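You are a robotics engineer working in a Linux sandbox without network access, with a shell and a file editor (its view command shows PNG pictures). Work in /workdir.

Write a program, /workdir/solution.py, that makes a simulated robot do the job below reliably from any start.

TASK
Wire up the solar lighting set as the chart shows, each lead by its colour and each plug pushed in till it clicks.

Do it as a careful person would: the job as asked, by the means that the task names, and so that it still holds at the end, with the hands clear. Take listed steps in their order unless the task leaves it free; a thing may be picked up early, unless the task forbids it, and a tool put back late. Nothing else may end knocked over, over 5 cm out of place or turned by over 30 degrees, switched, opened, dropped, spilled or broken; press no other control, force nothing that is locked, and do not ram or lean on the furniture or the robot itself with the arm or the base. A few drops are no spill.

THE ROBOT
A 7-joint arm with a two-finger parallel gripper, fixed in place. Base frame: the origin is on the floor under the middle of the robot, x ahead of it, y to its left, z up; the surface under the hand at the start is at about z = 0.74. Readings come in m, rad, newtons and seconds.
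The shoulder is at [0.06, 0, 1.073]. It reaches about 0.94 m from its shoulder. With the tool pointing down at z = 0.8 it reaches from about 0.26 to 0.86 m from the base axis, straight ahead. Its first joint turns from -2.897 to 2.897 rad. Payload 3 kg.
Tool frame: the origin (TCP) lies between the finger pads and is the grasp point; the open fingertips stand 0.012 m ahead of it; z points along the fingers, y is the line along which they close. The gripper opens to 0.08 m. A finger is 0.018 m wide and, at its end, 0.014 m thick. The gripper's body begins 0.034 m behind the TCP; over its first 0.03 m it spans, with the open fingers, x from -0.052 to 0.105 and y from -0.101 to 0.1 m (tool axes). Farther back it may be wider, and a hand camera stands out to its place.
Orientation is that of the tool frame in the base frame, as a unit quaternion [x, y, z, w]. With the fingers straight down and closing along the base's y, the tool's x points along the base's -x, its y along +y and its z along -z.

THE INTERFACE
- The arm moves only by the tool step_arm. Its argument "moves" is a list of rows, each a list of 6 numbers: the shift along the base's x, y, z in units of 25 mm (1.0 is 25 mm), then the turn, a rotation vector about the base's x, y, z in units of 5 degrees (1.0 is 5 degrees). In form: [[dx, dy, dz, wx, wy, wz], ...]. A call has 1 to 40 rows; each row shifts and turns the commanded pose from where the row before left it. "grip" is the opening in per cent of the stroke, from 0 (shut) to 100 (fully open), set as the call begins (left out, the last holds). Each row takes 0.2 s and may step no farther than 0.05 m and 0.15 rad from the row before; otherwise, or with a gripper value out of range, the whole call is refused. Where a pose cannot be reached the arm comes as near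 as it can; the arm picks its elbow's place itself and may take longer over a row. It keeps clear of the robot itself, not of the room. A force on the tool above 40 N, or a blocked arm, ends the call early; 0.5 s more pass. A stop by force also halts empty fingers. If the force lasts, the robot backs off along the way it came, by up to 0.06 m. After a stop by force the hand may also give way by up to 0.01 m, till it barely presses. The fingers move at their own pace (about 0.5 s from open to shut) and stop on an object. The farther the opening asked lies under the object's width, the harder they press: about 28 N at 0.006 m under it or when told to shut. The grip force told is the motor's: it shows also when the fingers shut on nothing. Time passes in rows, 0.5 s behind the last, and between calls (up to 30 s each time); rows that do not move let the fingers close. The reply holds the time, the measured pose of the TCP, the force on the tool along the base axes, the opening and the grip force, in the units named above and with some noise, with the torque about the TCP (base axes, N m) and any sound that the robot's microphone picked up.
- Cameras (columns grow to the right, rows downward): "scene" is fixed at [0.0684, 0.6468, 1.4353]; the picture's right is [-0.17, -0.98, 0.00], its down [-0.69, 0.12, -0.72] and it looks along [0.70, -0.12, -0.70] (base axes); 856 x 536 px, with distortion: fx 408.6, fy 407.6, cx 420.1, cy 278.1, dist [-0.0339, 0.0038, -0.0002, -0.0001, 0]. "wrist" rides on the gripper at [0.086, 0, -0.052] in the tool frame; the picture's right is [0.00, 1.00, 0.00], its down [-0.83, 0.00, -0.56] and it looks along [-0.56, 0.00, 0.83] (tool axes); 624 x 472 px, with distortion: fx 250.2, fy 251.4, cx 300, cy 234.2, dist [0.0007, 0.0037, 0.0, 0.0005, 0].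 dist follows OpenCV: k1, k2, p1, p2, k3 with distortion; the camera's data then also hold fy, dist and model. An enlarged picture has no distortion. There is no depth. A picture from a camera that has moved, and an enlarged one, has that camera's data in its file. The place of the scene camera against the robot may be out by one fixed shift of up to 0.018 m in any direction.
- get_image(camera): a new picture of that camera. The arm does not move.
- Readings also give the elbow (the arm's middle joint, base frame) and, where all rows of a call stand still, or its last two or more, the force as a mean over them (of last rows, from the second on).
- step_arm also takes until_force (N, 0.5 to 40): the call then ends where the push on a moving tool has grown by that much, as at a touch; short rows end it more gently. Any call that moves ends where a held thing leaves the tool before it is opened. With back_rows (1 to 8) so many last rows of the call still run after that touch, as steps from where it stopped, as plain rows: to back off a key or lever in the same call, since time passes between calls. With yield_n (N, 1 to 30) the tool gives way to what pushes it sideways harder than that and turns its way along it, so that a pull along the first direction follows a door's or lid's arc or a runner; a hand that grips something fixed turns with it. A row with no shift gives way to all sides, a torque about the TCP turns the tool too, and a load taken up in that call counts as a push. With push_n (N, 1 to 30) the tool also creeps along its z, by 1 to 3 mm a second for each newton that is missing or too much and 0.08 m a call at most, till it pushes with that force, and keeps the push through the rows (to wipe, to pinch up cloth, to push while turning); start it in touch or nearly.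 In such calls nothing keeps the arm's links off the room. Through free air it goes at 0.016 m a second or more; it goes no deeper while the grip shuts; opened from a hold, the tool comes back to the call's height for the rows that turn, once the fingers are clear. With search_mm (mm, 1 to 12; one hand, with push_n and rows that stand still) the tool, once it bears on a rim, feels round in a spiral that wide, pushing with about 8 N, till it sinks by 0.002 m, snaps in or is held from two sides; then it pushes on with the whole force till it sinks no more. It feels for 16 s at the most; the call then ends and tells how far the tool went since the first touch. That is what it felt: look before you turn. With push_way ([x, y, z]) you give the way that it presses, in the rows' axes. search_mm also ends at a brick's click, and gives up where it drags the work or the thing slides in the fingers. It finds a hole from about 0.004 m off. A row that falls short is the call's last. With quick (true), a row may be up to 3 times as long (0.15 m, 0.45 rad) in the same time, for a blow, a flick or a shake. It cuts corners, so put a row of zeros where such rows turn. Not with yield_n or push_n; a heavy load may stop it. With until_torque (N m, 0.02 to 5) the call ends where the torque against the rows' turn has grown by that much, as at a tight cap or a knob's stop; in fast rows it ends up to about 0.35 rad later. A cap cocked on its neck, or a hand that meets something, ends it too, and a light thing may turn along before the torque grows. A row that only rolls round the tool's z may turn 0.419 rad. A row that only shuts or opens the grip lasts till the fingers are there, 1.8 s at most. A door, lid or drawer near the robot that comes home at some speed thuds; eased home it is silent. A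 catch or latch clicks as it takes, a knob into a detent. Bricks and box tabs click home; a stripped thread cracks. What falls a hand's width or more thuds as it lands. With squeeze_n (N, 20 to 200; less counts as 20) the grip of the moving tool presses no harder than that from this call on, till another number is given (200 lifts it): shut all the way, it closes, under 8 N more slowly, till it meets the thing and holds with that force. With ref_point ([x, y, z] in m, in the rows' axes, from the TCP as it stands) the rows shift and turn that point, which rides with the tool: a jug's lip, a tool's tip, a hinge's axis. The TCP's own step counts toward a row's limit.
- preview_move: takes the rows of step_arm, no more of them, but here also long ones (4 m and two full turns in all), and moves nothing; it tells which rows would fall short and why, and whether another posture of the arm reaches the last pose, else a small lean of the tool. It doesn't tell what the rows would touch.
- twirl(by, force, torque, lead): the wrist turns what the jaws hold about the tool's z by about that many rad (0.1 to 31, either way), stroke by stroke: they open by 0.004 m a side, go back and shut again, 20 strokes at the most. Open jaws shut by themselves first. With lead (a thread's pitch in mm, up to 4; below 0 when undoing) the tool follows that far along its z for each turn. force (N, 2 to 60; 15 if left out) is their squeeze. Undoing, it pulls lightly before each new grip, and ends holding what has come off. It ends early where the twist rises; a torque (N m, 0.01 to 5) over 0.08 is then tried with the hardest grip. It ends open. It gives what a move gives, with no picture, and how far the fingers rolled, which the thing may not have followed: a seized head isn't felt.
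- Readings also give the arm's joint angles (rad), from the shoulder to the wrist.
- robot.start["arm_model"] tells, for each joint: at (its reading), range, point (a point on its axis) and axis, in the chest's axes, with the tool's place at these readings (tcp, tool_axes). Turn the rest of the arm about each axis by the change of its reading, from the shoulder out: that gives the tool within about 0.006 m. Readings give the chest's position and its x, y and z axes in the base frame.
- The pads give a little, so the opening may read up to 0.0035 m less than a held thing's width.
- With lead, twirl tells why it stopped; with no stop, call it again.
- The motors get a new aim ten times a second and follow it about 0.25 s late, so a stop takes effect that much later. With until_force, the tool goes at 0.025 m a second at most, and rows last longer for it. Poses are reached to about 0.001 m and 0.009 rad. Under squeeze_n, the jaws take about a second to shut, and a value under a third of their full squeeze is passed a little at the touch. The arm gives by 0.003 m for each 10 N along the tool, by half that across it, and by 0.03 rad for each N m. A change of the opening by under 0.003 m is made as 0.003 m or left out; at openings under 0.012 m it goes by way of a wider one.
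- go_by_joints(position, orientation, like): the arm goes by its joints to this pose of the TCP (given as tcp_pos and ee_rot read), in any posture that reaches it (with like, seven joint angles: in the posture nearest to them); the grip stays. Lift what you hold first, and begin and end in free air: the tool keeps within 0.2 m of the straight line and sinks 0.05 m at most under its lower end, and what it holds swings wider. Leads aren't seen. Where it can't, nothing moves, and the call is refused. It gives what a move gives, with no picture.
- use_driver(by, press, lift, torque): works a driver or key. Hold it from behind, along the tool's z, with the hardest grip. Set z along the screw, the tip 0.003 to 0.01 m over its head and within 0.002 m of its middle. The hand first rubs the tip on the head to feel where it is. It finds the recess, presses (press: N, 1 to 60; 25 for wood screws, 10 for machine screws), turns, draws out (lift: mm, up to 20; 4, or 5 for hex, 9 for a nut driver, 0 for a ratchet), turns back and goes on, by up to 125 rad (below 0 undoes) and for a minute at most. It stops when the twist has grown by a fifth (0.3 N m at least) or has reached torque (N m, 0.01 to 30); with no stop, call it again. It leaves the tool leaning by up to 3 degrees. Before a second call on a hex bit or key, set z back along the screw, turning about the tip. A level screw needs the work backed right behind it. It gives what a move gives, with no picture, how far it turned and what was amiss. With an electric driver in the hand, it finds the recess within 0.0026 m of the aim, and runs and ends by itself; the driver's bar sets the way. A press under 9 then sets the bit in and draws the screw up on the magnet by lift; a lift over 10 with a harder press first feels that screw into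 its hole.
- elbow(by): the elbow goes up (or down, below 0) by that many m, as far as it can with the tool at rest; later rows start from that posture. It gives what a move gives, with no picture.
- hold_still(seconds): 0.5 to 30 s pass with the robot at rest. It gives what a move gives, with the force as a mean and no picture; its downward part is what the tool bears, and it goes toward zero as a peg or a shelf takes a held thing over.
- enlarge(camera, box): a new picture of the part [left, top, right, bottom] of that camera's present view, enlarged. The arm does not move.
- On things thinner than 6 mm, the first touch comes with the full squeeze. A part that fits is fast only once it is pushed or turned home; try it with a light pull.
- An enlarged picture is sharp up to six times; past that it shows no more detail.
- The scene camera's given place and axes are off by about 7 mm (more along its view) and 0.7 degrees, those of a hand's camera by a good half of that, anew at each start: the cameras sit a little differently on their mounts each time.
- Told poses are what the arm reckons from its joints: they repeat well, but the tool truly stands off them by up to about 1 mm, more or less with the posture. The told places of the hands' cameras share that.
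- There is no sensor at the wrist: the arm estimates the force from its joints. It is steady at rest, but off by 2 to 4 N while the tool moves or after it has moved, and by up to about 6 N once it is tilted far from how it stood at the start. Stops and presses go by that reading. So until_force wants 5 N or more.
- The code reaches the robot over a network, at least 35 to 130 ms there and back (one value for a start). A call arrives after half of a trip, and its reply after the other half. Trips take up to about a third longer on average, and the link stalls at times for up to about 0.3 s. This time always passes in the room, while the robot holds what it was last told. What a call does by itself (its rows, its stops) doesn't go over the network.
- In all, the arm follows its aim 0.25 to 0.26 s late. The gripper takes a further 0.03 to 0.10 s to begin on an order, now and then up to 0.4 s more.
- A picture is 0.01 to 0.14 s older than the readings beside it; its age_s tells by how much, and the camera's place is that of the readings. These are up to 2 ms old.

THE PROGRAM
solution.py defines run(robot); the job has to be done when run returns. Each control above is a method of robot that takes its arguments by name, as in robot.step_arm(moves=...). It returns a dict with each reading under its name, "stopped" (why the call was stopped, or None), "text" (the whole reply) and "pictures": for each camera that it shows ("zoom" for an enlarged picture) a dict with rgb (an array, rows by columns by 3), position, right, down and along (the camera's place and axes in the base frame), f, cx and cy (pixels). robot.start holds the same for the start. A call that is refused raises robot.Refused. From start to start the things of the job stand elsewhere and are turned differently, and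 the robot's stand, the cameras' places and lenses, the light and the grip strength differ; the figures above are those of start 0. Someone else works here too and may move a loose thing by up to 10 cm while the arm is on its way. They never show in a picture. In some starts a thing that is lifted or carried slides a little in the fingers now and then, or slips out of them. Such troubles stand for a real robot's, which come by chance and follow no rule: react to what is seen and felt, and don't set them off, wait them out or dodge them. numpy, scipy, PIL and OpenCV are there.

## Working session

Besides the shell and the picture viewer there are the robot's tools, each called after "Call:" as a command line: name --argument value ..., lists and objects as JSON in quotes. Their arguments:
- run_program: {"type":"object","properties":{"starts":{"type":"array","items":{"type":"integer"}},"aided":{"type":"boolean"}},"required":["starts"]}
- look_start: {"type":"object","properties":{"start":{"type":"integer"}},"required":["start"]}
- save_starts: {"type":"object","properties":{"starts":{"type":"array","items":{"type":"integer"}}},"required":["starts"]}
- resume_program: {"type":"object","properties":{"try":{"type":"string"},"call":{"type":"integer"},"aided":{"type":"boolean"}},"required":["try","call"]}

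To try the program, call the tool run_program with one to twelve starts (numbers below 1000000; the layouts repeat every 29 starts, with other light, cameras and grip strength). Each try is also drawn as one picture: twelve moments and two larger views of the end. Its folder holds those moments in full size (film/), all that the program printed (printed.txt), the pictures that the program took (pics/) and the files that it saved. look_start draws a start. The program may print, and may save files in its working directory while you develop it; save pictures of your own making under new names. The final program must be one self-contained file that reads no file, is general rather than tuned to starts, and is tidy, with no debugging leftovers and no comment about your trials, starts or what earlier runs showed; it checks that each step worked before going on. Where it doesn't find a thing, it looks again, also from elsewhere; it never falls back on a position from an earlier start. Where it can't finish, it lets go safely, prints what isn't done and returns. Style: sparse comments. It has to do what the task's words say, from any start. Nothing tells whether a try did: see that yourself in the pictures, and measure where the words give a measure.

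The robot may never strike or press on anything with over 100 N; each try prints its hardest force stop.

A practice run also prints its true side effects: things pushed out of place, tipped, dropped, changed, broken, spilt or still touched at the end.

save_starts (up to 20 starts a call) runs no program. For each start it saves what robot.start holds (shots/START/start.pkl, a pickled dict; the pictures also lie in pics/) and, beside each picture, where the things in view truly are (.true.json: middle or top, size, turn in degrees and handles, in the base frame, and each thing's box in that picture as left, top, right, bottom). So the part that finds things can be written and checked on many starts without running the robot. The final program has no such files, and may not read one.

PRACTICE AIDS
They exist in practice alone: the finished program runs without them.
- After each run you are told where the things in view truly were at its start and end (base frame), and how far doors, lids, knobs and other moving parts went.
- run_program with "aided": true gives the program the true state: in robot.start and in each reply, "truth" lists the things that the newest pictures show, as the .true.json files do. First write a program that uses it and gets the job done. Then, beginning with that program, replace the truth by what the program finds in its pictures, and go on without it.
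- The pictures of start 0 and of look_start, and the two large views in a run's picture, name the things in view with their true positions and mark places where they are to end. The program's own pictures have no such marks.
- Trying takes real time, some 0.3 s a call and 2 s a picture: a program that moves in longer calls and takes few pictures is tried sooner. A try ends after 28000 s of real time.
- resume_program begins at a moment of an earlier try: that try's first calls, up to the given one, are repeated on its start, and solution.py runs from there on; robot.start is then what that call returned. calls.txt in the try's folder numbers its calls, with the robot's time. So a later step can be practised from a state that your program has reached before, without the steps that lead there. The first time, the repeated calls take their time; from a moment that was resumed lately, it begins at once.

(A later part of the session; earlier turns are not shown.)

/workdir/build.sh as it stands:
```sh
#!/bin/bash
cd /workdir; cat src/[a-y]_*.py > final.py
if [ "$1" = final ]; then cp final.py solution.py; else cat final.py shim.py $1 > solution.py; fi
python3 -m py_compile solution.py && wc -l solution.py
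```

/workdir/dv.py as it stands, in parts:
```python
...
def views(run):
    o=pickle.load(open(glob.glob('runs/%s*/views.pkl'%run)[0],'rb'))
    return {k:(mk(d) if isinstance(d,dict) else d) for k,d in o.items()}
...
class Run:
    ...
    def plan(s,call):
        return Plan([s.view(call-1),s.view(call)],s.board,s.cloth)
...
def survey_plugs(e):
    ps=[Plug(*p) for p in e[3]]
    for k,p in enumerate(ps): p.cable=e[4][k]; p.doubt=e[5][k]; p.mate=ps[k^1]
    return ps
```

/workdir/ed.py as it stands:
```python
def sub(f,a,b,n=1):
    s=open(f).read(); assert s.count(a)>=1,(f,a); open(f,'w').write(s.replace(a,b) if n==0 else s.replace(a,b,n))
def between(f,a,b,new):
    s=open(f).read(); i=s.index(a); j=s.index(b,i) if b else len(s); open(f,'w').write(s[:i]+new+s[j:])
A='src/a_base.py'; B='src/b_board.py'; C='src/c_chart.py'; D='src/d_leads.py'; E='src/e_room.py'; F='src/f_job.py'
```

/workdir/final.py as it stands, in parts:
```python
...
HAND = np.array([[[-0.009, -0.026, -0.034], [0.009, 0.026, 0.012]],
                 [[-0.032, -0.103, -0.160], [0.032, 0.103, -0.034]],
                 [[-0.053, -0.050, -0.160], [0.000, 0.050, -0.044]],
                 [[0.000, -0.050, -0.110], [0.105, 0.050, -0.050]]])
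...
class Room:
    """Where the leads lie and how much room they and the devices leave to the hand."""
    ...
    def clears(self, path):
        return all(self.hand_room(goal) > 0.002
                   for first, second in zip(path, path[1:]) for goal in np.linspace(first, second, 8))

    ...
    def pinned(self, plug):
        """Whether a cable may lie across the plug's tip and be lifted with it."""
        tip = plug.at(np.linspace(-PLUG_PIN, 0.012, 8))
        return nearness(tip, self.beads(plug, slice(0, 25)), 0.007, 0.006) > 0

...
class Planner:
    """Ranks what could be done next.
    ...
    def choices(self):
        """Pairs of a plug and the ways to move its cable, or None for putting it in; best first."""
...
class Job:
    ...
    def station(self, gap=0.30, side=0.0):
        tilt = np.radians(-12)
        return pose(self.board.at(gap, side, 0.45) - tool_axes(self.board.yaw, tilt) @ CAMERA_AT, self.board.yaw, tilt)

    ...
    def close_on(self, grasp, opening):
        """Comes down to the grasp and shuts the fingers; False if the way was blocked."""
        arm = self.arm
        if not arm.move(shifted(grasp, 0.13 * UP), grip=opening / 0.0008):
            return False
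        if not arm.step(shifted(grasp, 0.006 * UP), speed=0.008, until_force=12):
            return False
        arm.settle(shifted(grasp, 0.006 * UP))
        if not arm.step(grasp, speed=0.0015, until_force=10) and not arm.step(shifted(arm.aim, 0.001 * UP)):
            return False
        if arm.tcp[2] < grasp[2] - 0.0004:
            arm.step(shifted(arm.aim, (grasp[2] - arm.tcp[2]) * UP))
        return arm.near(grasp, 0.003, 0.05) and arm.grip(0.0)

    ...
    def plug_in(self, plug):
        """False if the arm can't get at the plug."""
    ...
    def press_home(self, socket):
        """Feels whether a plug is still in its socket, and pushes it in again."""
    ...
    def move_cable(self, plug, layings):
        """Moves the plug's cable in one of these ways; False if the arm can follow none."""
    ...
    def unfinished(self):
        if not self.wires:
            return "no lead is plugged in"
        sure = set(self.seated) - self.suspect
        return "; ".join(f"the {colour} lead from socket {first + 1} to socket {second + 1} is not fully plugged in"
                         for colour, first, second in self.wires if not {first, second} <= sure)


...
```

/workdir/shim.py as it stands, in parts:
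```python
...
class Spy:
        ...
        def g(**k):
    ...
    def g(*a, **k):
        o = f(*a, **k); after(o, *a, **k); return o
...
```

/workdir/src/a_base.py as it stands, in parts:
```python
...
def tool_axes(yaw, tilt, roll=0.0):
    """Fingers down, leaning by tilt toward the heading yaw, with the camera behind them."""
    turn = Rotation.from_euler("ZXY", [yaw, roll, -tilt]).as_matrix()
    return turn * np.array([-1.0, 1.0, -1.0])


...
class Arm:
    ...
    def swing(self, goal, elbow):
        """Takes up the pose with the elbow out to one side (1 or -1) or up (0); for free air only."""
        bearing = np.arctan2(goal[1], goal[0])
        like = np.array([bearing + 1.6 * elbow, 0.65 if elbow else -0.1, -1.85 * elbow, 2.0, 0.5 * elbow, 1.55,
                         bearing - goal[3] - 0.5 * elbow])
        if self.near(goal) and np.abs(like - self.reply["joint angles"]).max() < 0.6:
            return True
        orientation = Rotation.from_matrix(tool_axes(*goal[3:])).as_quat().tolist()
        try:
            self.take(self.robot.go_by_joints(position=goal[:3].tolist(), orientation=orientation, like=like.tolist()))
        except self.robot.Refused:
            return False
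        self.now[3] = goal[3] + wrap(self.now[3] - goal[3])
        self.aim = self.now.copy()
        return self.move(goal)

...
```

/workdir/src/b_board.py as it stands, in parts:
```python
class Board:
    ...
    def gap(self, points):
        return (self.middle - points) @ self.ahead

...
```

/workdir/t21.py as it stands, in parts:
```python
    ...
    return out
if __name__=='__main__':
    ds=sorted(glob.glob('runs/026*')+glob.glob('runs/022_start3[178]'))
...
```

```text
                                                             ~~~~~~~~~~~~~~~^^^^^^^^^^^^^^^^^^^^^^^^^^^
  File "solution.py", line 1319, in carry_path
    path = [drawn] * (draw > 0) + list(np.linspace(start, end, 7))
           ~~~~~~~~^~~~~~~~~~~~
TypeError: can't multiply sequence by non-int of type 'numpy.bool'

start 71: the program crashed; ended at 61 s after 44 calls; force stops 0; side effects: none; picture: runs/029_start71/film.png
truly, at the start (base frame, m): yellow lead middle [0.559, 0.3, 0.743]; yellow plug middle [0.645, 0.374, 0.746], turned -70.0 degrees; yellow plug middle [0.672, 0.299, 0.746], turned -70.0 degrees; yellow lead middle [0.262, 0.591, 0.743]; yellow plug middle [0.322, 0.686, 0.746], turned -53.0 degrees; yellow plug middle [0.37, 0.623, 0.746], turned -53.0 degrees; red lead middle [0.433, 0.435, 0.745]; red plug middle [0.47, 0.54, 0.746], turned -40.0 degrees; red plug middle [0.51, 0.505, 0.747], turned -28.0 degrees; white lead middle [0.646, 0.164, 0.743]; white plug middle [0.707, 0.259, 0.746], turned -54.0 degrees; white plug middle [0.755, 0.195, 0.746], turned -54.0 degrees; white lead middle [0.46, 0.396, 0.743]; white plug middle [0.559, 0.45, 0.746], turned -82.0 degrees; white plug middle [0.57, 0.371, 0.746], turned -82.0 degrees
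truly, at the end (base frame, m): yellow lead middle [0.559, 0.3, 0.743]; yellow plug middle [0.645, 0.374, 0.746], turned -70.0 degrees; yellow plug middle [0.672, 0.299, 0.746], turned -70.0 degrees; yellow lead middle [0.262, 0.591, 0.743]; yellow plug middle [0.322, 0.686, 0.746], turned -53.0 degrees; yellow plug middle [0.37, 0.623, 0.746], turned -53.0 degrees; red lead middle [0.433, 0.435, 0.745]; red plug middle [0.47, 0.54, 0.746], turned -40.0 degrees; red plug middle [0.51, 0.505, 0.747], turned -28.0 degrees; white lead middle [0.646, 0.164, 0.743]; white plug middle [0.707, 0.259, 0.746], turned -54.0 degrees; white plug middle [0.755, 0.195, 0.746], turned -54.0 degrees; white lead middle [0.46, 0.396, 0.743]; white plug middle [0.559, 0.45, 0.746], turned -82.0 degrees; white plug middle [0.57, 0.371, 0.746], turned -82.0 degrees; wiring chart middle [0.855, 0.567, 0.873], turned -42.0 degrees
                                                                                                                                                                                                                                                                                                                                                                                                                                                                                                                                                                                                                                                                                                                                                                                                                                                                                                                                                                                                                                                                                                           
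END seated [] calls 44 real 102
Traceback (most recent call last):
  File "solution.py", line 1550, in run
    try: _run(Spy(robot))
         ~~~~^^^^^^^^^^^^
  File "solution.py", line 1467, in run
    job.wire_up()
    ~~~~~~~~~~~^^
  File "solution.py", line 1446, in wire_up
    elif not any(self.plug_in(plug) if layings is None else self.move_cable(plug, layings)
             ~~~^^^^^^^^^^^^^^^^^^^^^^^^^^^^^^^^^^^^^^^^^^^^^^^^^^^^^^^^^^^^^^^^^^^^^^^^^^
  File "solution.py", line 1446, in <genexpr>
    elif not any(self.plug_in(plug) if layings is None else self.move_cable(plug, layings)
                 ~~~~~~~~~~~~^^^^^^
  File "solution.py", line 1382, in plug_in
    if not self.can_reach(shifted(grasp, 0.13 * UP), grasp, *self.carry_path(grasp, hold, socket, draw),
                                                             ~~~~~~~~~~~~~~~^^^^^^^^^^^^^^^^^^^^^^^^^^^
  File "solution.py", line 1319, in carry_path
    path = [drawn] * (draw > 0) + list(np.linspace(start, end, 7))
           ~~~~~~~~^~~~~~~~~~~~
TypeError: can't multiply sequence by non-int of type 'numpy.bool'

start 85: the program crashed; ended at 57 s after 37 calls; force stops 0; side effects: none; picture: runs/029_start85/film.png
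truly, at the start (base frame, m): yellow lead middle [0.505, -0.356, 0.744]; yellow plug middle [0.605, -0.29, 0.746], turned -70.0 degrees; yellow plug middle [0.609, -0.371, 0.747], turned -77.0 degrees; yellow lead middle [0.465, 0.03, 0.743]; yellow plug middle [0.558, 0.094, 0.746], turned -76.0 degrees; yellow plug middle [0.577, 0.017, 0.746], turned -76.0 degrees; red lead middle [0.569, -0.173, 0.743]; red plug middle [0.668, -0.112, 0.746], turned -79.0 degrees; red plug middle [0.676, -0.191, 0.746], turned -79.0 degrees; white lead middle [0.573, -0.422, 0.743]; white plug middle [0.686, -0.426, 0.746], turned -113.0 degrees; white plug middle [0.655, -0.499, 0.746], turned -112.0 degrees; white lead middle [0.584, -0.177, 0.745]; white plug middle [0.695, -0.154, 0.746], turned -99.0 degrees; white plug middle [0.682, -0.231, 0.746], turned -98.0 degrees
truly, at the end (base frame, m): yellow lead middle [0.505, -0.356, 0.744]; yellow plug middle [0.605, -0.29, 0.746], turned -70.0 degrees; yellow plug middle [0.609, -0.371, 0.747], turned -77.0 degrees; yellow lead middle [0.465, 0.03, 0.743]; yellow plug middle [0.558, 0.094, 0.746], turned -76.0 degrees; yellow plug middle [0.577, 0.017, 0.746], turned -76.0 degrees; red lead middle [0.569, -0.173, 0.743]; red plug middle [0.668, -0.112, 0.746], turned -79.0 degrees; red plug middle [0.676, -0.191, 0.746], turned -79.0 degrees; white lead middle [0.573, -0.422, 0.743]; white plug middle [0.686, -0.426, 0.746], turned -113.0 degrees; white plug middle [0.655, -0.499, 0.746], turned -112.0 degrees; white lead middle [0.584, -0.177, 0.745]; white plug middle [0.695, -0.154, 0.746], turned -99.0 degrees
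                                                                                                                                                                                                                                                                                                                                                                                                                                                                                                                                                                                                                                                                                                                                                                                                                                                                                                                                                                                                                                                                                                           
END seated [] calls 37 real 100
Traceback (most recent call last):
  File "solution.py", line 1550, in run
    try: _run(Spy(robot))
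         ~~~~^^^^^^^^^^^^
  File "solution.py", line 1467, in run
    job.wire_up()
    ~~~~~~~~~~~^^
  File "solution.py", line 1446, in wire_up
    elif not any(self.plug_in(plug) if layings is None else self.move_cable(plug, layings)
             ~~~^^^^^^^^^^^^^^^^^^^^^^^^^^^^^^^^^^^^^^^^^^^^^^^^^^^^^^^^^^^^^^^^^^^^^^^^^^
  File "solution.py", line 1446, in <genexpr>
    elif not any(self.plug_in(plug) if layings is None else self.move_cable(plug, layings)
                 ~~~~~~~~~~~~^^^^^^
  File "solution.py", line 1382, in plug_in
    if not self.can_reach(shifted(grasp, 0.13 * UP), grasp, *self.carry_path(grasp, hold, socket, draw),
                                                             ~~~~~~~~~~~~~~~^^^^^^^^^^^^^^^^^^^^^^^^^^^
  File "solution.py", line 1319, in carry_path
    path = [drawn] * (draw > 0) + list(np.linspace(start, end, 7))
           ~~~~~~~~^~~~~~~~~~~~
TypeError: can't multiply sequence by non-int of type 'numpy.bool'

start 59: the program crashed; ended at 56 s after 37 calls; force stops 0; side effects: none; picture: runs/029_start59/film.png
truly, at the start (base frame, m): yellow lead middle [0.495, -0.288, 0.745]; yellow plug middle [0.599, -0.257, 0.746], turned 116.0 degrees; yellow plug middle [0.574, -0.324, 0.748], turned 54.0 degrees; yellow lead middle [0.521, 0.18, 0.743]; yellow plug middle [0.632, 0.16, 0.746], turned -121.0 degrees; yellow plug middle [0.591, 0.091, 0.746], turned -121.0 degrees; red lead middle [0.561, -0.114, 0.744]; red plug middle [0.662, -0.081, 0.746], turned -91.0 degrees; red plug middle [0.669, -0.13, 0.746], turned -81.0 degrees; white lead middle [0.49, -0.489, 0.743]; white plug middle [0.559, -0.4, 0.746], turned -59.0 degrees; white plug middle [0.6, -0.468, 0.746], turned -59.0 degrees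; white lead middle [0.539, -0.166, 0.743]; white plug middle [0.643, -0.113, 0.746], turned -80.0 degrees; white plug middle [0.644, -0.192, 0.746], turned -83.0 degrees
truly, at the end (base frame, m): yellow lead middle [0.495, -0.288, 0.745]; yellow plug middle [0.599, -0.257, 0.746], turned 116.0 degrees; yellow plug middle [0.574, -0.324, 0.748], turned 54.0 degrees; yellow lead middle [0.521, 0.18, 0.743]; yellow plug middle [0.632, 0.16, 0.746], turned -121.0 degrees; yellow plug middle [0.591, 0.091, 0.746], turned -121.0 degrees; red lead middle [0.561, -0.114, 0.744]; red plug middle [0.662, -0.081, 0.746], turned -91.0 degrees; red plug middle [0.669, -0.13, 0.746], turned -81.0 degrees; white lead middle [0.49, -0.489, 0.743]; white plug middle [0.559, -0.4, 0.746], turned -59.0 degrees; white plug middle [0.6, -0.468, 0.746], turned -59.0 degrees; white lead middle [0.539, -0.166, 0.743]; white plug middle [0.643, -0.113, 0.746], turned -80.0 degrees; white plug middle [0.644, -0.192, 0.746], turned -83.0 degrees
                                                                                                                                                                                                                                                                                                                                                                                                                                                                                                                                                                                                                                                                                                                                                                                                                                                                                                                                                                                                                                                                                                            
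END seated [] calls 37 real 94
Traceback (most recent call last):
  File "solution.py", line 1550, in run
    try: _run(Spy(robot))
         ~~~~^^^^^^^^^^^^
  File "solution.py", line 1467, in run
    job.wire_up()
    ~~~~~~~~~~~^^
  File "solution.py", line 1446, in wire_up
    elif not any(self.plug_in(plug) if layings is None else self.move_cable(plug, layings)
             ~~~^^^^^^^^^^^^^^^^^^^^^^^^^^^^^^^^^^^^^^^^^^^^^^^^^^^^^^^^^^^^^^^^^^^^^^^^^^
  File "solution.py", line 1446, in <genexpr>
    elif not any(self.plug_in(plug) if layings is None else self.move_cable(plug, layings)
                 ~~~~~~~~~~~~^^^^^^
  File "solution.py", line 1382, in plug_in
    if not self.can_reach(shifted(grasp, 0.13 * UP), grasp, *self.carry_path(grasp, hold, socket, draw),
                                                             ~~~~~~~~~~~~~~~^^^^^^^^^^^^^^^^^^^^^^^^^^^
  File "solution.py", line 1319, in carry_path
    path = [drawn] * (draw > 0) + list(np.linspace(start, end, 7))
           ~~~~~~~~^~~~~~~~~~~~
TypeError: can't multiply sequence by non-int of type 'numpy.bool'

start 61: the program crashed; ended at 57 s after 37 calls; force stops 0; side effects: none; picture: runs/029_start61/film.png
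truly, at the start (base frame, m): yellow lead middle [0.486, -0.099, 0.744]; yellow plug middle [0.597, -0.115, 0.747], turned -114.0 degrees; yellow plug middle [0.562, -0.18, 0.746], turned -117.0 degrees; yellow lead middle [0.445, 0.085, 0.743]; yellow plug middle [0.545, 0.136, 0.746], turned -84.0 degrees; yellow plug middle [0.556, 0.055, 0.747], turned -86.0 degrees; red lead middle [0.567, 0.065, 0.743]; red plug middle [0.665, 0.12, 0.746], turned -81.0 degrees; red plug middle [0.678, 0.041, 0.746], turned -81.0 degrees; white lead middle [0.507, -0.327, 0.743]; white plug middle [0.619, -0.337, 0.746], turned -116.0 degrees; white plug middle [0.584, -0.409, 0.746], turned -116.0 degrees; white lead middle [0.575, -0.104, 0.743]; white plug middle [0.664, -0.041, 0.746], turned -82.0 degrees; white plug middle [0.689, -0.118, 0.746], turned -75.0 degrees
truly, at the end (base frame, m): yellow lead middle [0.486, -0.099, 0.744]; yellow plug middle [0.597, -0.115, 0.747], turned -114.0 degrees; yellow plug middle [0.562, -0.18, 0.746], turned -117.0 degrees; yellow lead middle [0.445, 0.085, 0.743]; yellow plug middle [0.545, 0.136, 0.746], turned -84.0 degrees; yellow plug middle [0.556, 0.055, 0.747], turned -86.0 degrees; red lead middle [0.567, 0.065, 0.743]; red plug middle [0.665, 0.12, 0.746], turned -81.0 degrees; red plug middle [0.678, 0.041, 0.746], turned -81.0 degrees; white lead middle [0.507, -0.327, 0.743]; white plug middle [0.619, -0.337, 0.746], turned -116.0 degrees; white plug middle [0.584, -0.409, 0.746], turned -116.0 degrees; white lead middle [0.575, -0.104, 0.743]; white plug middle [0.664, -0.041, 0.746], turned -82.0 degrees; white plug middle [0.689, -0.118, 0.746], turned -75.0 degrees; wiring chart middle [0.951, -0.111, 0.873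], turned -92.0 degrees
                                                                                                                                                                                                                                                                                                                                                                                                                                                                                                                                                                                                                                                                                                                                                                                                                                                                                                                                                                                                                                                                                                            
END seated [] calls 37 real 93
Traceback (most recent call last):
  File "solution.py", line 1550, in run
    try: _run(Spy(robot))
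         ~~~~^^^^^^^^^^^^
  File "solution.py", line 1467, in run
    job.wire_up()
    ~~~~~~~~~~~^^
  File "solution.py", line 1446, in wire_up
    elif not any(self.plug_in(plug) if layings is None else self.move_cable(plug, layings)
             ~~~^^^^^^^^^^^^^^^^^^^^^^^^^^^^^^^^^^^^^^^^^^^^^^^^^^^^^^^^^^^^^^^^^^^^^^^^^^
  File "solution.py", line 1446, in <genexpr>
    elif not any(self.plug_in(plug) if layings is None else self.move_cable(plug, layings)
                 ~~~~~~~~~~~~^^^^^^
  File "solution.py", line 1382, in plug_in
    if not self.can_reach(shifted(grasp, 0.13 * UP), grasp, *self.carry_path(grasp, hold, socket, draw),
                                                             ~~~~~~~~~~~~~~~^^^^^^^^^^^^^^^^^^^^^^^^^^^
  File "solution.py", line 1319, in carry_path
    path = [drawn] * (draw > 0) + list(np.linspace(start, end, 7))
           ~~~~~~~~^~~~~~~~~~~~
TypeError: can't multiply sequence by non-int of type 'numpy.bool'

start 62: the program crashed; ended at 59 s after 40 calls; force stops 0; side effects: none; picture: runs/029_start62/film.png
truly, at the start (base frame, m): yellow lead middle [0.573, 0.315, 0.743]; yellow plug middle [0.621, 0.417, 0.746], turned -46.0 degrees; yellow plug middle [0.676, 0.36, 0.746], turned -46.0 degrees; yellow lead middle [0.233, 0.647, 0.743]; yellow plug middle [0.286, 0.746, 0.746], turned -49.0 degrees; yellow plug middle [0.339, 0.686, 0.746], turned -49.0 degrees; red lead middle [0.299, 0.566, 0.743]; red plug middle [0.381, 0.643, 0.746], turned -67.0 degrees; red plug middle [0.411, 0.569, 0.746], turned -67.0 degrees; white lead middle [0.699, 0.137, 0.743]; white plug middle [0.708, 0.249, 0.746], turned -25.0 degrees; white plug middle [0.78, 0.215, 0.746], turned -25.0 degrees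; white lead middle [0.45, 0.354, 0.743]; white plug middle [0.474, 0.464, 0.746], turned -33.0 degrees; white plug middle [0.541, 0.42, 0.746], turned -33.0 degrees
truly, at the end (base frame, m): yellow lead middle [0.573, 0.315, 0.743]; yellow plug middle [0.621, 0.417, 0.746], turned -46.0 degrees; yellow plug middle [0.676, 0.36, 0.746], turned -46.0 degrees; yellow lead middle [0.233, 0.647, 0.743]; yellow plug middle [0.286, 0.746, 0.746], turned -49.0 degrees; yellow plug middle [0.339, 0.686, 0.746], turned -49.0 degrees; red lead middle [0.299, 0.566, 0.743]; red plug middle [0.381, 0.643, 0.746], turned -67.0 degrees; red plug middle [0.411, 0.569, 0.746], turned -67.0 degrees; white lead middle [0.699, 0.137, 0.743]; white plug middle [0.708, 0.249, 0.746], turned -25.0 degrees; white plug middle [0.78, 0.215, 0.746], turned -25.0 degrees; white lead middle [0.45, 0.354, 0.743]; white plug middle [0.474, 0.464, 0.746], turned -33.0 degrees; white plug middle [0.541, 0.42, 0.746], turned -33.0 degrees; wiring chart middle [0.757, 0.645, 0.873], turned -45.0 degrees
                                                                                                                                                                                                                                                                                                                                                                                                                                                                                                                                                                                                                                                                                                                                                                                                                                                                                                                                                                                                                                                                                                           
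END seated [] calls 40 real 107
Traceback (most recent call last):
  File "solution.py", line 1550, in run
    try: _run(Spy(robot))
         ~~~~^^^^^^^^^^^^
  File "solution.py", line 1467, in run
    job.wire_up()
    ~~~~~~~~~~~^^
  File "solution.py", line 1446, in wire_up
    elif not any(self.plug_in(plug) if layings is None else self.move_cable(plug, layings)
             ~~~^^^^^^^^^^^^^^^^^^^^^^^^^^^^^^^^^^^^^^^^^^^^^^^^^^^^^^^^^^^^^^^^^^^^^^^^^^
  File "solution.py", line 1446, in <genexpr>
    elif not any(self.plug_in(plug) if layings is None else self.move_cable(plug, layings)
                 ~~~~~~~~~~~~^^^^^^
  File "solution.py", line 1382, in plug_in
    if not self.can_reach(shifted(grasp, 0.13 * UP), grasp, *self.carry_path(grasp, hold, socket, draw),
                                                             ~~~~~~~~~~~~~~~^^^^^^^^^^^^^^^^^^^^^^^^^^^
  File "solution.py", line 1319, in carry_path
    path = [drawn] * (draw > 0) + list(np.linspace(start, end, 7))
           ~~~~~~~~^~~~~~~~~~~~
TypeError: can't multiply sequence by non-int of type 'numpy.bool'

start 63: the program crashed; ended at 62 s after 40 calls; force stops 0; side effects: none; picture: runs/029_start63/film.png
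truly, at the start (base frame, m): yellow lead middle [0.476, 0.257, 0.743]; yellow plug middle [0.516, 0.363, 0.746], turned -41.0 degrees; yellow plug middle [0.574, 0.311, 0.747], turned -41.0 degrees; yellow lead middle [0.228, 0.535, 0.743]; yellow plug middle [0.303, 0.618, 0.746], turned -63.0 degrees; yellow plug middle [0.339, 0.547, 0.746], turned -63.0 degrees; red lead middle [0.42, 0.446, 0.743]; red plug middle [0.443, 0.556, 0.746], turned -32.0 degrees; red plug middle [0.51, 0.514, 0.746], turned -32.0 degrees; white lead middle [0.673, 0.187, 0.743]; white plug middle [0.741, 0.276, 0.746], turned -58.0 degrees; white plug middle [0.783, 0.208, 0.746], turned -58.0 degrees; white lead middle [0.604, 0.29, 0.743]; white plug middle [0.625, 0.401, 0.746], turned -32.0 degrees; white plug middle [0.693, 0.359, 0.746], turned -32.0 degrees
truly, at the end (base frame, m): yellow lead middle [0.476, 0.257, 0.743]; yellow plug middle [0.516, 0.363, 0.746], turned -41.0 degrees; yellow plug middle [0.574, 0.311, 0.747], turned -41.0 degrees; yellow lead middle [0.228, 0.535, 0.743]; yellow plug middle [0.303, 0.618, 0.746], turned -63.0 degrees; yellow plug middle [0.339, 0.547, 0.746], turned -63.0 degrees; red lead middle [0.42, 0.446, 0.743]; red plug middle [0.443, 0.556, 0.746], turned -32.0 degrees; red plug middle [0.51, 0.514, 0.746], turned -32.0 degrees; white lead middle [0.673, 0.187, 0.743]; white plug middle [0.741, 0.276, 0.746], turned -58.0 degrees; white plug middle [0.783, 0.208, 0.746], turned -58.0 degrees; white lead middle [0.604, 0.29, 0.743]; white plug middle [0.625, 0.401, 0.746], turned -32.0 degrees; white plug middle [0.693, 0.359, 0.746], turned -32.0 degrees; wiring chart middle [0.76, 0.661, 0.873], turned -48.0 degrees
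                                                                                                                                                                                                                                                                                                                                                                                                                                                                                                                                                                                                                                                                                                                                                                                                                                                                                                                                                                                                                                                                                                           
END seated [] calls 40 real 103
Traceback (most recent call last):
  File "solution.py", line 1550, in run
    try: _run(Spy(robot))
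         ~~~~^^^^^^^^^^^^
  File "solution.py", line 1467, in run
    job.wire_up()
    ~~~~~~~~~~~^^
  File "solution.py", line 1446, in wire_up
    elif not any(self.plug_in(plug) if layings is None else self.move_cable(plug, layings)
             ~~~^^^^^^^^^^^^^^^^^^^^^^^^^^^^^^^^^^^^^^^^^^^^^^^^^^^^^^^^^^^^^^^^^^^^^^^^^^
  File "solution.py", line 1446, in <genexpr>
    elif not any(self.plug_in(plug) if layings is None else self.move_cable(plug, layings)
                 ~~~~~~~~~~~~^^^^^^
  File "solution.py", line 1382, in plug_in
    if not self.can_reach(shifted(grasp, 0.13 * UP), grasp, *self.carry_path(grasp, hold, socket, draw),
                                                             ~~~~~~~~~~~~~~~^^^^^^^^^^^^^^^^^^^^^^^^^^^
  File "solution.py", line 1319, in carry_path
    path = [drawn] * (draw > 0) + list(np.linspace(start, end, 7))
           ~~~~~~~~^~~~~~~~~~~~
TypeError: can't multiply sequence by non-int of type 'numpy.bool'

start 64: the program crashed; ended at 58 s after 37 calls; force stops 0; side effects: none; picture: runs/029_start64/film.png
truly, at the start (base frame, m): yellow lead middle [0.491, -0.17, 0.743]; yellow plug middle [0.599, -0.137, 0.746], turned -94.0 degrees; yellow plug middle [0.593, -0.217, 0.746], turned -94.0 degrees; yellow lead middle [0.483, 0.133, 0.743]; yellow plug middle [0.59, 0.169, 0.746], turned -92.0 degrees; yellow plug middle [0.587, 0.09, 0.746], turned -92.0 degrees; red lead middle [0.574, 0.033, 0.743]; red plug middle [0.68, 0.069, 0.746], turned -92.0 degrees; red plug middle [0.678, -0.011, 0.746], turned -92.0 degrees; white lead middle [0.528, -0.334, 0.743]; white plug middle [0.631, -0.288, 0.746], turned -87.0 degrees; white plug middle [0.636, -0.367, 0.746], turned -87.0 degrees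; white lead middle [0.577, -0.136, 0.744]; white plug middle [0.684, -0.098, 0.746], turned -92.0 degrees; white plug middle [0.681, -0.179, 0.746], turned -92.0 degrees
truly, at the end (base frame, m): yellow lead middle [0.491, -0.17, 0.743]; yellow plug middle [0.599, -0.137, 0.746], turned -94.0 degrees; yellow plug middle [0.593, -0.217, 0.746], turned -94.0 degrees; yellow lead middle [0.483, 0.133, 0.743]; yellow plug middle [0.59, 0.169, 0.746], turned -92.0 degrees; yellow plug middle [0.587, 0.09, 0.746], turned -92.0 degrees; red lead middle [0.574, 0.033, 0.743]; red plug middle [0.68, 0.069, 0.746], turned -92.0 degrees; red plug middle [0.678, -0.011, 0.746], turned -92.0 degrees; white lead middle [0.528, -0.334, 0.743]; white plug middle [0.631, -0.288, 0.746], turned -87.0 degrees; white plug middle [0.636, -0.367, 0.746], turned -87.0 degrees; white lead middle [0.577, -0.136, 0.744]; white plug middle [0.684, -0.098, 0.746], turned -92.0 degrees; white plug middle [0.681, -0.179, 0.746], turned -92.0 degrees; wiring chart middle [0.939, -0.2, 0.873], turned -90.0 degrees
                                                                                                                                                                                                                                                                                                                                                                                                                                                                                                                                                                                                                                                                                                                                                                                                                                                                                                                                                                                                                                                                                                            
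END seated [] calls 37 real 96
Traceback (most recent call last):
  File "solution.py", line 1550, in run
    try: _run(Spy(robot))
         ~~~~^^^^^^^^^^^^
  File "solution.py", line 1467, in run
    job.wire_up()
    ~~~~~~~~~~~^^
  File "solution.py", line 1446, in wire_up
    elif not any(self.plug_in(plug) if layings is None else self.move_cable(plug, layings)
             ~~~^^^^^^^^^^^^^^^^^^^^^^^^^^^^^^^^^^^^^^^^^^^^^^^^^^^^^^^^^^^^^^^^^^^^^^^^^^
  File "solution.py", line 1446, in <genexpr>
    elif not any(self.plug_in(plug) if layings is None else self.move_cable(plug, layings)
                 ~~~~~~~~~~~~^^^^^^
  File "solution.py", line 1382, in plug_in
    if not self.can_reach(shifted(grasp, 0.13 * UP), grasp, *self.carry_path(grasp, hold, socket, draw),
                                                             ~~~~~~~~~~~~~~~^^^^^^^^^^^^^^^^^^^^^^^^^^^
  File "solution.py", line 1319, in carry_path
    path = [drawn] * (draw > 0) + list(np.linspace(start, end, 7))
           ~~~~~~~~^~~~~~~~~~~~
TypeError: can't multiply sequence by non-int of type 'numpy.bool'

start 65: the program crashed; ended at 58 s after 37 calls; force stops 0; side effects: none; picture: runs/029_start65/film.png
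truly, at the start (base frame, m): yellow lead middle [0.497, -0.24, 0.743]; yellow plug middle [0.589, -0.176, 0.746], turned -76.0 degrees; yellow plug middle [0.609, -0.253, 0.746], turned -76.0 degrees; yellow lead middle [0.512, 0.21, 0.743]; yellow plug middle [0.624, 0.196, 0.746], turned -118.0 degrees; yellow plug middle [0.586, 0.125, 0.747], turned -118.0 degrees; red lead middle [0.584, 0.093, 0.743]; red plug middle [0.682, 0.148, 0.746], turned -82.0 degrees; red plug middle [0.694, 0.069, 0.746], turned -82.0 degrees; white lead middle [0.493, -0.349, 0.743]; white plug middle [0.606, -0.345, 0.746], turned -109.0 degrees; white plug middle [0.58, -0.42, 0.746], turned -109.0 degrees; white lead middle [0.584, -0.019, 0.743]; white plug middle [0.691, 0.015, 0.746], turned -93.0 degrees; white plug middle [0.687, -0.065, 0.746], turned -93.0 degrees
truly, at the end (base frame, m): yellow lead middle [0.497, -0.24, 0.743]; yellow plug middle [0.589, -0.176, 0.746], turned -76.0 degrees; yellow plug middle [0.609, -0.253, 0.746], turned -76.0 degrees; yellow lead middle [0.512, 0.21, 0.743]; yellow plug middle [0.624, 0.196, 0.746], turned -118.0 degrees; yellow plug middle [0.586, 0.125, 0.747], turned -118.0 degrees; red lead middle [0.584, 0.093, 0.743]; red plug middle [0.682, 0.148, 0.746], turned -82.0 degrees; red plug middle [0.694, 0.069, 0.746], turned -82.0 degrees; white lead middle [0.493, -0.349, 0.743]; white plug middle [0.606, -0.345, 0.746], turned -109.0 degrees; white plug middle [0.58, -0.42, 0.746], turned -109.0 degrees; white lead middle [0.584, -0.019, 0.743]; white plug middle [0.691, 0.015, 0.746], turned -93.0 degrees; white plug middle [0.687, -0.065, 0.746], turned -93.0 degrees
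                                                                                                                                                                                                                                                                                                                                                                                                                                                                                                                                                                                                                                                                                                                                                                                                                                                                                                                                                                                                                                                                                                           
END seated [] calls 37 real 100
Traceback (most recent call last):
  File "solution.py", line 1550, in run
    try: _run(Spy(robot))
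         ~~~~^^^^^^^^^^^^
  File "solution.py", line 1467, in run
    job.wire_up()
    ~~~~~~~~~~~^^
  File "solution.py", line 1446, in wire_up
    elif not any(self.plug_in(plug) if layings is None else self.move_cable(plug, layings)
             ~~~^^^^^^^^^^^^^^^^^^^^^^^^^^^^^^^^^^^^^^^^^^^^^^^^^^^^^^^^^^^^^^^^^^^^^^^^^^
  File "solution.py", line 1446, in <genexpr>
    elif not any(self.plug_in(plug) if layings is None else self.move_cable(plug, layings)
                 ~~~~~~~~~~~~^^^^^^
  File "solution.py", line 1382, in plug_in
    if not self.can_reach(shifted(grasp, 0.13 * UP), grasp, *self.carry_path(grasp, hold, socket, draw),
                                                             ~~~~~~~~~~~~~~~^^^^^^^^^^^^^^^^^^^^^^^^^^^
  File "solution.py", line 1319, in carry_path
    path = [drawn] * (draw > 0) + list(np.linspace(start, end, 7))
           ~~~~~~~~^~~~~~~~~~~~
TypeError: can't multiply sequence by non-int of type 'numpy.bool'

start 69: the program crashed; ended at 59 s after 40 calls; force stops 0; side effects: none; picture: runs/029_start69/film.png
truly, at the start (base frame, m): yellow lead middle [0.534, 0.268, 0.743]; yellow plug middle [0.605, 0.355, 0.746], turned -60.0 degrees; yellow plug middle [0.645, 0.286, 0.746], turned -60.0 degrees; yellow lead middle [0.223, 0.614, 0.743]; yellow plug middle [0.28, 0.711, 0.746], turned -51.0 degrees; yellow plug middle [0.33, 0.649, 0.746], turned -51.0 degrees; red lead middle [0.451, 0.433, 0.743]; red plug middle [0.488, 0.54, 0.746], turned -37.0 degrees; red plug middle [0.548, 0.49, 0.746], turned -41.0 degrees; white lead middle [0.715, 0.15, 0.743]; white plug middle [0.695, 0.261, 0.746], turned -11.0 degrees; white plug middle [0.773, 0.246, 0.746], turned -11.0 degrees; white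 lead middle [0.469, 0.408, 0.744]; white plug middle [0.519, 0.506, 0.746], turned -45.0 degrees; white plug middle [0.57, 0.457, 0.746], turned -47.0 degrees
truly, at the end (base frame, m): yellow lead middle [0.534, 0.268, 0.743]; yellow plug middle [0.605, 0.355, 0.746], turned -60.0 degrees; yellow plug middle [0.645, 0.286, 0.746], turned -60.0 degrees; yellow lead middle [0.223, 0.614, 0.743]; yellow plug middle [0.28, 0.711, 0.746], turned -51.0 degrees; yellow plug middle [0.33, 0.649, 0.746], turned -51.0 degrees; red lead middle [0.451, 0.433, 0.743]; red plug middle [0.488, 0.54, 0.746], turned -37.0 degrees; red plug middle [0.548, 0.49, 0.746], turned -41.0 degrees; white lead middle [0.715, 0.15, 0.743]; white plug middle [0.695, 0.261, 0.746], turned -11.0 degrees; white plug middle [0.773, 0.246, 0.746], turned -11.0 degrees; white lead middle [0.469, 0.408, 0.744]; white plug middle [0.519, 0.506, 0.746], turned -45.0 degrees; white plug middle [0.57, 0.457, 0.746], turned -47.0 degrees
                                                                                                                                                                                                                                                                                                                                                                                                                                                                                                                                                                                                                                                                                                                                                                                                                                                                                                                                                                                                                                                                                                           
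END seated [] calls 40 real 102
Traceback (most recent call last):
  File "solution.py", line 1550, in run
    try: _run(Spy(robot))
         ~~~~^^^^^^^^^^^^
  File "solution.py", line 1467, in run
    job.wire_up()
    ~~~~~~~~~~~^^
  File "solution.py", line 1446, in wire_up
    elif not any(self.plug_in(plug) if layings is None else self.move_cable(plug, layings)
             ~~~^^^^^^^^^^^^^^^^^^^^^^^^^^^^^^^^^^^^^^^^^^^^^^^^^^^^^^^^^^^^^^^^^^^^^^^^^^
  File "solution.py", line 1446, in <genexpr>
    elif not any(self.plug_in(plug) if layings is None else self.move_cable(plug, layings)
                 ~~~~~~~~~~~~^^^^^^
  File "solution.py", line 1382, in plug_in
    if not self.can_reach(shifted(grasp, 0.13 * UP), grasp, *self.carry_path(grasp, hold, socket, draw),
                                                             ~~~~~~~~~~~~~~~^^^^^^^^^^^^^^^^^^^^^^^^^^^
  File "solution.py", line 1319, in carry_path
    path = [drawn] * (draw > 0) + list(np.linspace(start, end, 7))
           ~~~~~~~~^~~~~~~~~~~~
TypeError: can't multiply sequence by non-int of type 'numpy.bool'
```

```bash
cd /workdir && python3 - <<'E'
from ed import *
sub(F,"        path = [drawn] * (draw > 0) + list(np.linspace(start, end, 7))\n","        path = ([drawn] if draw else []) + list(np.linspace(start, end, 7))\n")
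E
cat > smoke.py <<'E'
# smoke.py RUNPREFIX... : runs the planner's first choices of each logged survey on a mock robot
import sys,time,collections
from dv import *
from multiprocessing import Pool
class Mock:
    class Refused(Exception): pass
    def __init__(s,g,mode):
        s.p=g[:3].copy(); s.R=Rotation.from_matrix(tool_axes(*g[3:])); s.w=.08; s.thing=.0118; s.mode=mode; s.n=0; s.job=None; s.least=1
        s.start=dict(s.rep(),pictures={'wrist':dict(f=250,cx=300,cy=234,rgb=np.zeros((472,624,3)))})
    def rep(s,**k): return dict(dict(tcp_pos=s.p.tolist(),ee_rot=s.R.as_quat().tolist(),ft_force=[0,0,0],gripper_width=s.w,stopped=None,text='',**{'joint angles':[0]*7}),**k)
    def step_arm(s,moves,grip=None,**k):
        s.n+=1; assert 1<=len(moves)<=40; json.dumps([moves,grip,k])
        if grip is not None: assert 0<=grip<=100; s.w=max(grip*.0008,s.thing)
        for m in moves:
            m=np.array(m); assert np.linalg.norm(m[:3])*.025<=.05 and np.linalg.norm(m[3:])*np.radians(5)<=.15
            s.p=s.p+m[:3]*.025; s.R=Rotation.from_rotvec(m[3:]*np.radians(5))*s.R
            loc=((s.job.room.solid-s.p)@s.R.as_matrix())[:,None]
            if s.job.board.gap(s.p)>.05: s.least=min(s.least,np.maximum(HAND[:,0]-loc,loc-HAND[:,1]).max(2).min())
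        b=s.job.board
        if b.gap(s.p)<.021 and k.get('until_force')==22:
            if s.mode==0: s.p=s.p-(.0225-b.gap(s.p))*b.ahead; return s.rep(heard='snap')
            if s.mode==1: s.p=s.p-(.0225-b.gap(s.p))*b.ahead
        return s.rep()
    def preview_move(s,moves): json.dumps(moves); return dict(text='')
def one(a):
    name,call=a; R=Run(name); b=R.board; out=[]
    e=[e for e in R.surveys if e[1]==call][0]; P=R.plan(call); ps=survey_plugs(e)
    room=Room(b,R.wires,dict(e[2]),ps); ch=Planner(room,P,[],[]).choices()
    for k,(plug,lay) in enumerate(ch[:3]):
        j=Job.__new__(Job); j.board=b; r=Mock(j.station(),(call+k)%3); j=Job(r); r.job=j
        j.board,j.wires,j.plan,j.room=b,R.wires,P,room; j.seated=dict(e[2]); j.inspect=lambda p:p; j.find_cable=lambda p,g:g
        r.thing=.0118 if lay is None else .003
        ok=j.plug_in(plug) if lay is None else j.move_cable(plug,lay)
        if k==0 and j.seated: j.press_home(list(j.seated)[0]); j.unfinished()
        out.append((name,call,k,'plug' if lay is None else 'cable',bool(ok),r.n,round(r.least*1e3,1),lay is None and bool(room.pinned(plug)),lay and sum(not room.clears([w.grasp,*w.lift,*w.carry,*w.lower]) for w in lay),lay and len(lay)))
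    return out
if __name__=='__main__':
    jobs=[(d[5:],e[1]) for a in sys.argv[1:] for d in sorted(glob.glob('runs/%s*'%a)) for e in Run(d[5:]).surveys]
    res=sum(Pool(8).map(one,jobs),[])
    print(len(res),collections.Counter((r[3],r[4]) for r in res))
    print('first choices with something odd:')
    for r in res:
        if r[2]==0 and (not r[4] or r[7] or r[8]) or r[6]<2: print(r)
E
nproc; time python3 smoke.py 028
```

```text
2
470 Counter({('plug', True): 258, ('cable', True): 212})
first choices with something odd:
('028_start56', 167, 0, 'cable', True, 17, np.float64(19.2), False, 3, 6)
('028_start56', 188, 0, 'cable', True, 17, np.float64(21.2), False, 3, 6)
('028_start56', 220, 0, 'plug', True, 95, np.float64(18.0), True, None, None)
('028_start56', 244, 0, 'cable', True, 17, np.float64(9.2), False, 3, 6)
('028_start67', 145, 0, 'cable', True, 16, np.float64(8.6), False, 3, 6)
('028_start75', 96, 0, 'plug', True, 19, np.float64(18.0), True, None, None)
('028_start80', 230, 0, 'plug', True, 21, np.float64(18.0), True, None, None)
('028_start80', 253, 0, 'cable', True, 16, np.float64(5.5), False, 3, 6)
('028_start84', 302, 0, 'plug', True, 21, np.float64(22.0), True, None, None)
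('028_start85', 148, 0, 'cable', True, 17, np.float64(20.8), False, 3, 6)
('028_start85', 285, 0, 'plug', True, 19, np.float64(18.1), True, None, None)
('028_start85', 307, 0, 'plug', True, 95, np.float64(23.9), True, None, None)
real	6m12.995s
user	11m23.191s
sys	0m23.947s
```

```bash
cd /workdir && ./build.sh
```

```text
1553 solution.py
```

Call:
run_program --starts '[56,84,54,71,85,59,61,62,63,64,65,69]' --aided true

```text
start 56: the program ran to its end; ended at 573 s after 314 calls; force stops 0; side effects: none; picture: runs/030_start56/film.png
truly, at the start (base frame, m): yellow lead middle [0.505, -0.356, 0.744]; yellow plug middle [0.605, -0.29, 0.746], turned -70.0 degrees; yellow plug middle [0.609, -0.371, 0.747], turned -77.0 degrees; yellow lead middle [0.465, 0.03, 0.743]; yellow plug middle [0.558, 0.094, 0.746], turned -76.0 degrees; yellow plug middle [0.577, 0.017, 0.746], turned -76.0 degrees; red lead middle [0.569, -0.173, 0.743]; red plug middle [0.668, -0.112, 0.746], turned -79.0 degrees; red plug middle [0.676, -0.191, 0.746], turned -79.0 degrees; white lead middle [0.573, -0.422, 0.743]; white plug middle [0.686, -0.426, 0.746], turned -113.0 degrees; white plug middle [0.655, -0.499, 0.746], turned -112.0 degrees; white lead middle [0.584, -0.177, 0.745]; white plug middle [0.695, -0.154, 0.746], turned -99.0 degrees; white plug middle [0.682, -0.231, 0.746], turned -98.0 degrees
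truly, at the end (base frame, m): yellow lead middle [0.622, -0.07, 0.76]; yellow plug middle [0.726, -0.032, 0.78], turned -90.0 degrees; yellow plug middle [0.726, -0.11, 0.779], turned -89.0 degrees; yellow lead middle [0.623, 0.05, 0.761]; yellow plug middle [0.726, 0.095, 0.78], turned -90.0 degrees; yellow plug middle [0.726, 0.012, 0.78], turned -89.0 degrees; red lead middle [0.626, -0.237, 0.758]; red plug middle [0.726, -0.16, 0.78], turned -89.0 degrees; red plug middle [0.726, -0.31, 0.78], turned -90.0 degrees; white lead middle [0.623, -0.482, 0.76]; white plug middle [0.726, -0.442, 0.78], turned -90.0 degrees; white plug middle [0.725, -0.515, 0.78], turned -89.0 degrees; white lead middle [0.631, -0.309, 0.761]; white plug middle [0.726, -0.21, 0.78], turned -89.0 degrees; white plug middle [0.726, -0.398, 0.78], turned -90.0 degrees
                                                                                                                                                                                                                                                                                                                                                                                                                                                                                                                                                                                                                                                                                                                                                                                                                                                                                                                                                                                                                                                                                                                                                                                                                                                                                                                                                                                                                                                                                                                                                                                                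                                                                                                                                                                                                                                                                                                                                                                                                                                                                                                                                                                                                                                                                                                                                                                                                                                                                                                                                      
END seated [0, 1, 2, 3, 4, 5, 6, 7, 8, 9] calls 314 real 785

start 84: the program ran to its end; ended at 727 s after 373 calls; force stops 0; side effects: none; picture: runs/030_start84/film.png
truly, at the start (base frame, m): yellow lead middle [0.592, 0.192, 0.745]; yellow plug middle [0.643, 0.29, 0.75], turned -50.0 degrees; yellow plug middle [0.706, 0.224, 0.746], turned -57.0 degrees; yellow lead middle [0.369, 0.453, 0.743]; yellow plug middle [0.359, 0.567, 0.746], turned -14.0 degrees; yellow plug middle [0.427, 0.543, 0.747], turned -10.0 degrees; red lead middle [0.437, 0.451, 0.744]; red plug middle [0.503, 0.541, 0.746], turned -55.0 degrees; red plug middle [0.547, 0.476, 0.746], turned -60.0 degrees; white lead middle [0.732, 0.104, 0.743]; white plug middle [0.797, 0.196, 0.746], turned -56.0 degrees; white plug middle [0.841, 0.13, 0.746], turned -56.0 degrees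; white lead middle [0.579, 0.266, 0.743]; white plug middle [0.59, 0.378, 0.746], turned -26.0 degrees; white plug middle [0.661, 0.343, 0.746], turned -27.0 degrees
truly, at the end (base frame, m): yellow lead middle [0.487, 0.463, 0.76]; yellow plug middle [0.536, 0.561, 0.78], turned -45.0 degrees; yellow plug middle [0.591, 0.506, 0.78], turned -45.0 degrees; yellow lead middle [0.402, 0.549, 0.76]; yellow plug middle [0.446, 0.651, 0.78], turned -46.0 degrees; yellow plug middle [0.505, 0.592, 0.78], turned -45.0 degrees; red lead middle [0.605, 0.35, 0.76]; red plug middle [0.626, 0.471, 0.78], turned -45.0 degrees; red plug middle [0.732, 0.365, 0.78], turned -45.0 degrees; white lead middle [0.777, 0.174, 0.76]; white plug middle [0.826, 0.271, 0.78], turned -45.0 degrees; white plug middle [0.877, 0.22, 0.78], turned -45.0 degrees; white lead middle [0.66, 0.302, 0.758]; white plug middle [0.662, 0.435, 0.78], turned -45.0 degrees; white plug middle [0.795, 0.302, 0.78], turned -45.0 degrees
                                                                                                                                                                                                                                                                                                                                                                                                                                                                                                                                                                                                                                                                                                                                                                                                                                                                                                                                                                                                                                                                                                                                                                                                                                                                                                                                                                                                                                     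                                                                                                                                                                                                                                                                                                                                                                                                                                                                                                                                                                                                                                                                                                                                                                                                                                                                                                                                                                                                                                                                                                
END seated [0, 1, 2, 3, 4, 5, 6, 7, 8, 9] calls 373 real 1021

start 54: the program ran to its end; ended at 506 s after 281 calls; force stops 0; side effects: none; picture: runs/030_start54/film.png
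truly, at the start (base frame, m): yellow lead middle [0.497, 0.249, 0.744]; yellow plug middle [0.554, 0.346, 0.747], turned -51.0 degrees; yellow plug middle [0.603, 0.284, 0.746], turned -51.0 degrees; yellow lead middle [0.209, 0.512, 0.743]; yellow plug middle [0.27, 0.606, 0.746], turned -54.0 degrees; yellow plug middle [0.317, 0.542, 0.746], turned -54.0 degrees; red lead middle [0.395, 0.35, 0.743]; red plug middle [0.419, 0.46, 0.746], turned -33.0 degrees; red plug middle [0.486, 0.417, 0.746], turned -33.0 degrees; white lead middle [0.639, 0.196, 0.743]; white plug middle [0.706, 0.286, 0.746], turned -57.0 degrees; white plug middle [0.749, 0.219, 0.746], turned -57.0 degrees; white lead middle [0.531, 0.357, 0.743]; white plug middle [0.55, 0.468, 0.746], turned -30.0 degrees; white plug middle [0.619, 0.427, 0.746], turned -30.0 degrees
truly, at the end (base frame, m): yellow lead middle [0.42, 0.53, 0.76]; yellow plug middle [0.465, 0.632, 0.78], turned -45.0 degrees; yellow plug middle [0.52, 0.577, 0.78], turned -45.0 degrees; yellow lead middle [0.331, 0.621, 0.76]; yellow plug middle [0.375, 0.722, 0.78], turned -45.0 degrees; yellow plug middle [0.434, 0.663, 0.78], turned -45.0 degrees; red lead middle [0.54, 0.416, 0.759]; red plug middle [0.556, 0.541, 0.78], turned -45.0 degrees; red plug middle [0.662, 0.435, 0.78], turned -45.0 degrees; white lead middle [0.706, 0.245, 0.76]; white plug middle [0.755, 0.342, 0.78], turned -45.0 degrees; white plug middle [0.807, 0.29, 0.779], turned -45.0 degrees; white lead middle [0.589, 0.373, 0.759]; white plug middle [0.591, 0.506, 0.78], turned -45.0 degrees; white plug middle [0.724, 0.373, 0.78], turned -45.0 degrees
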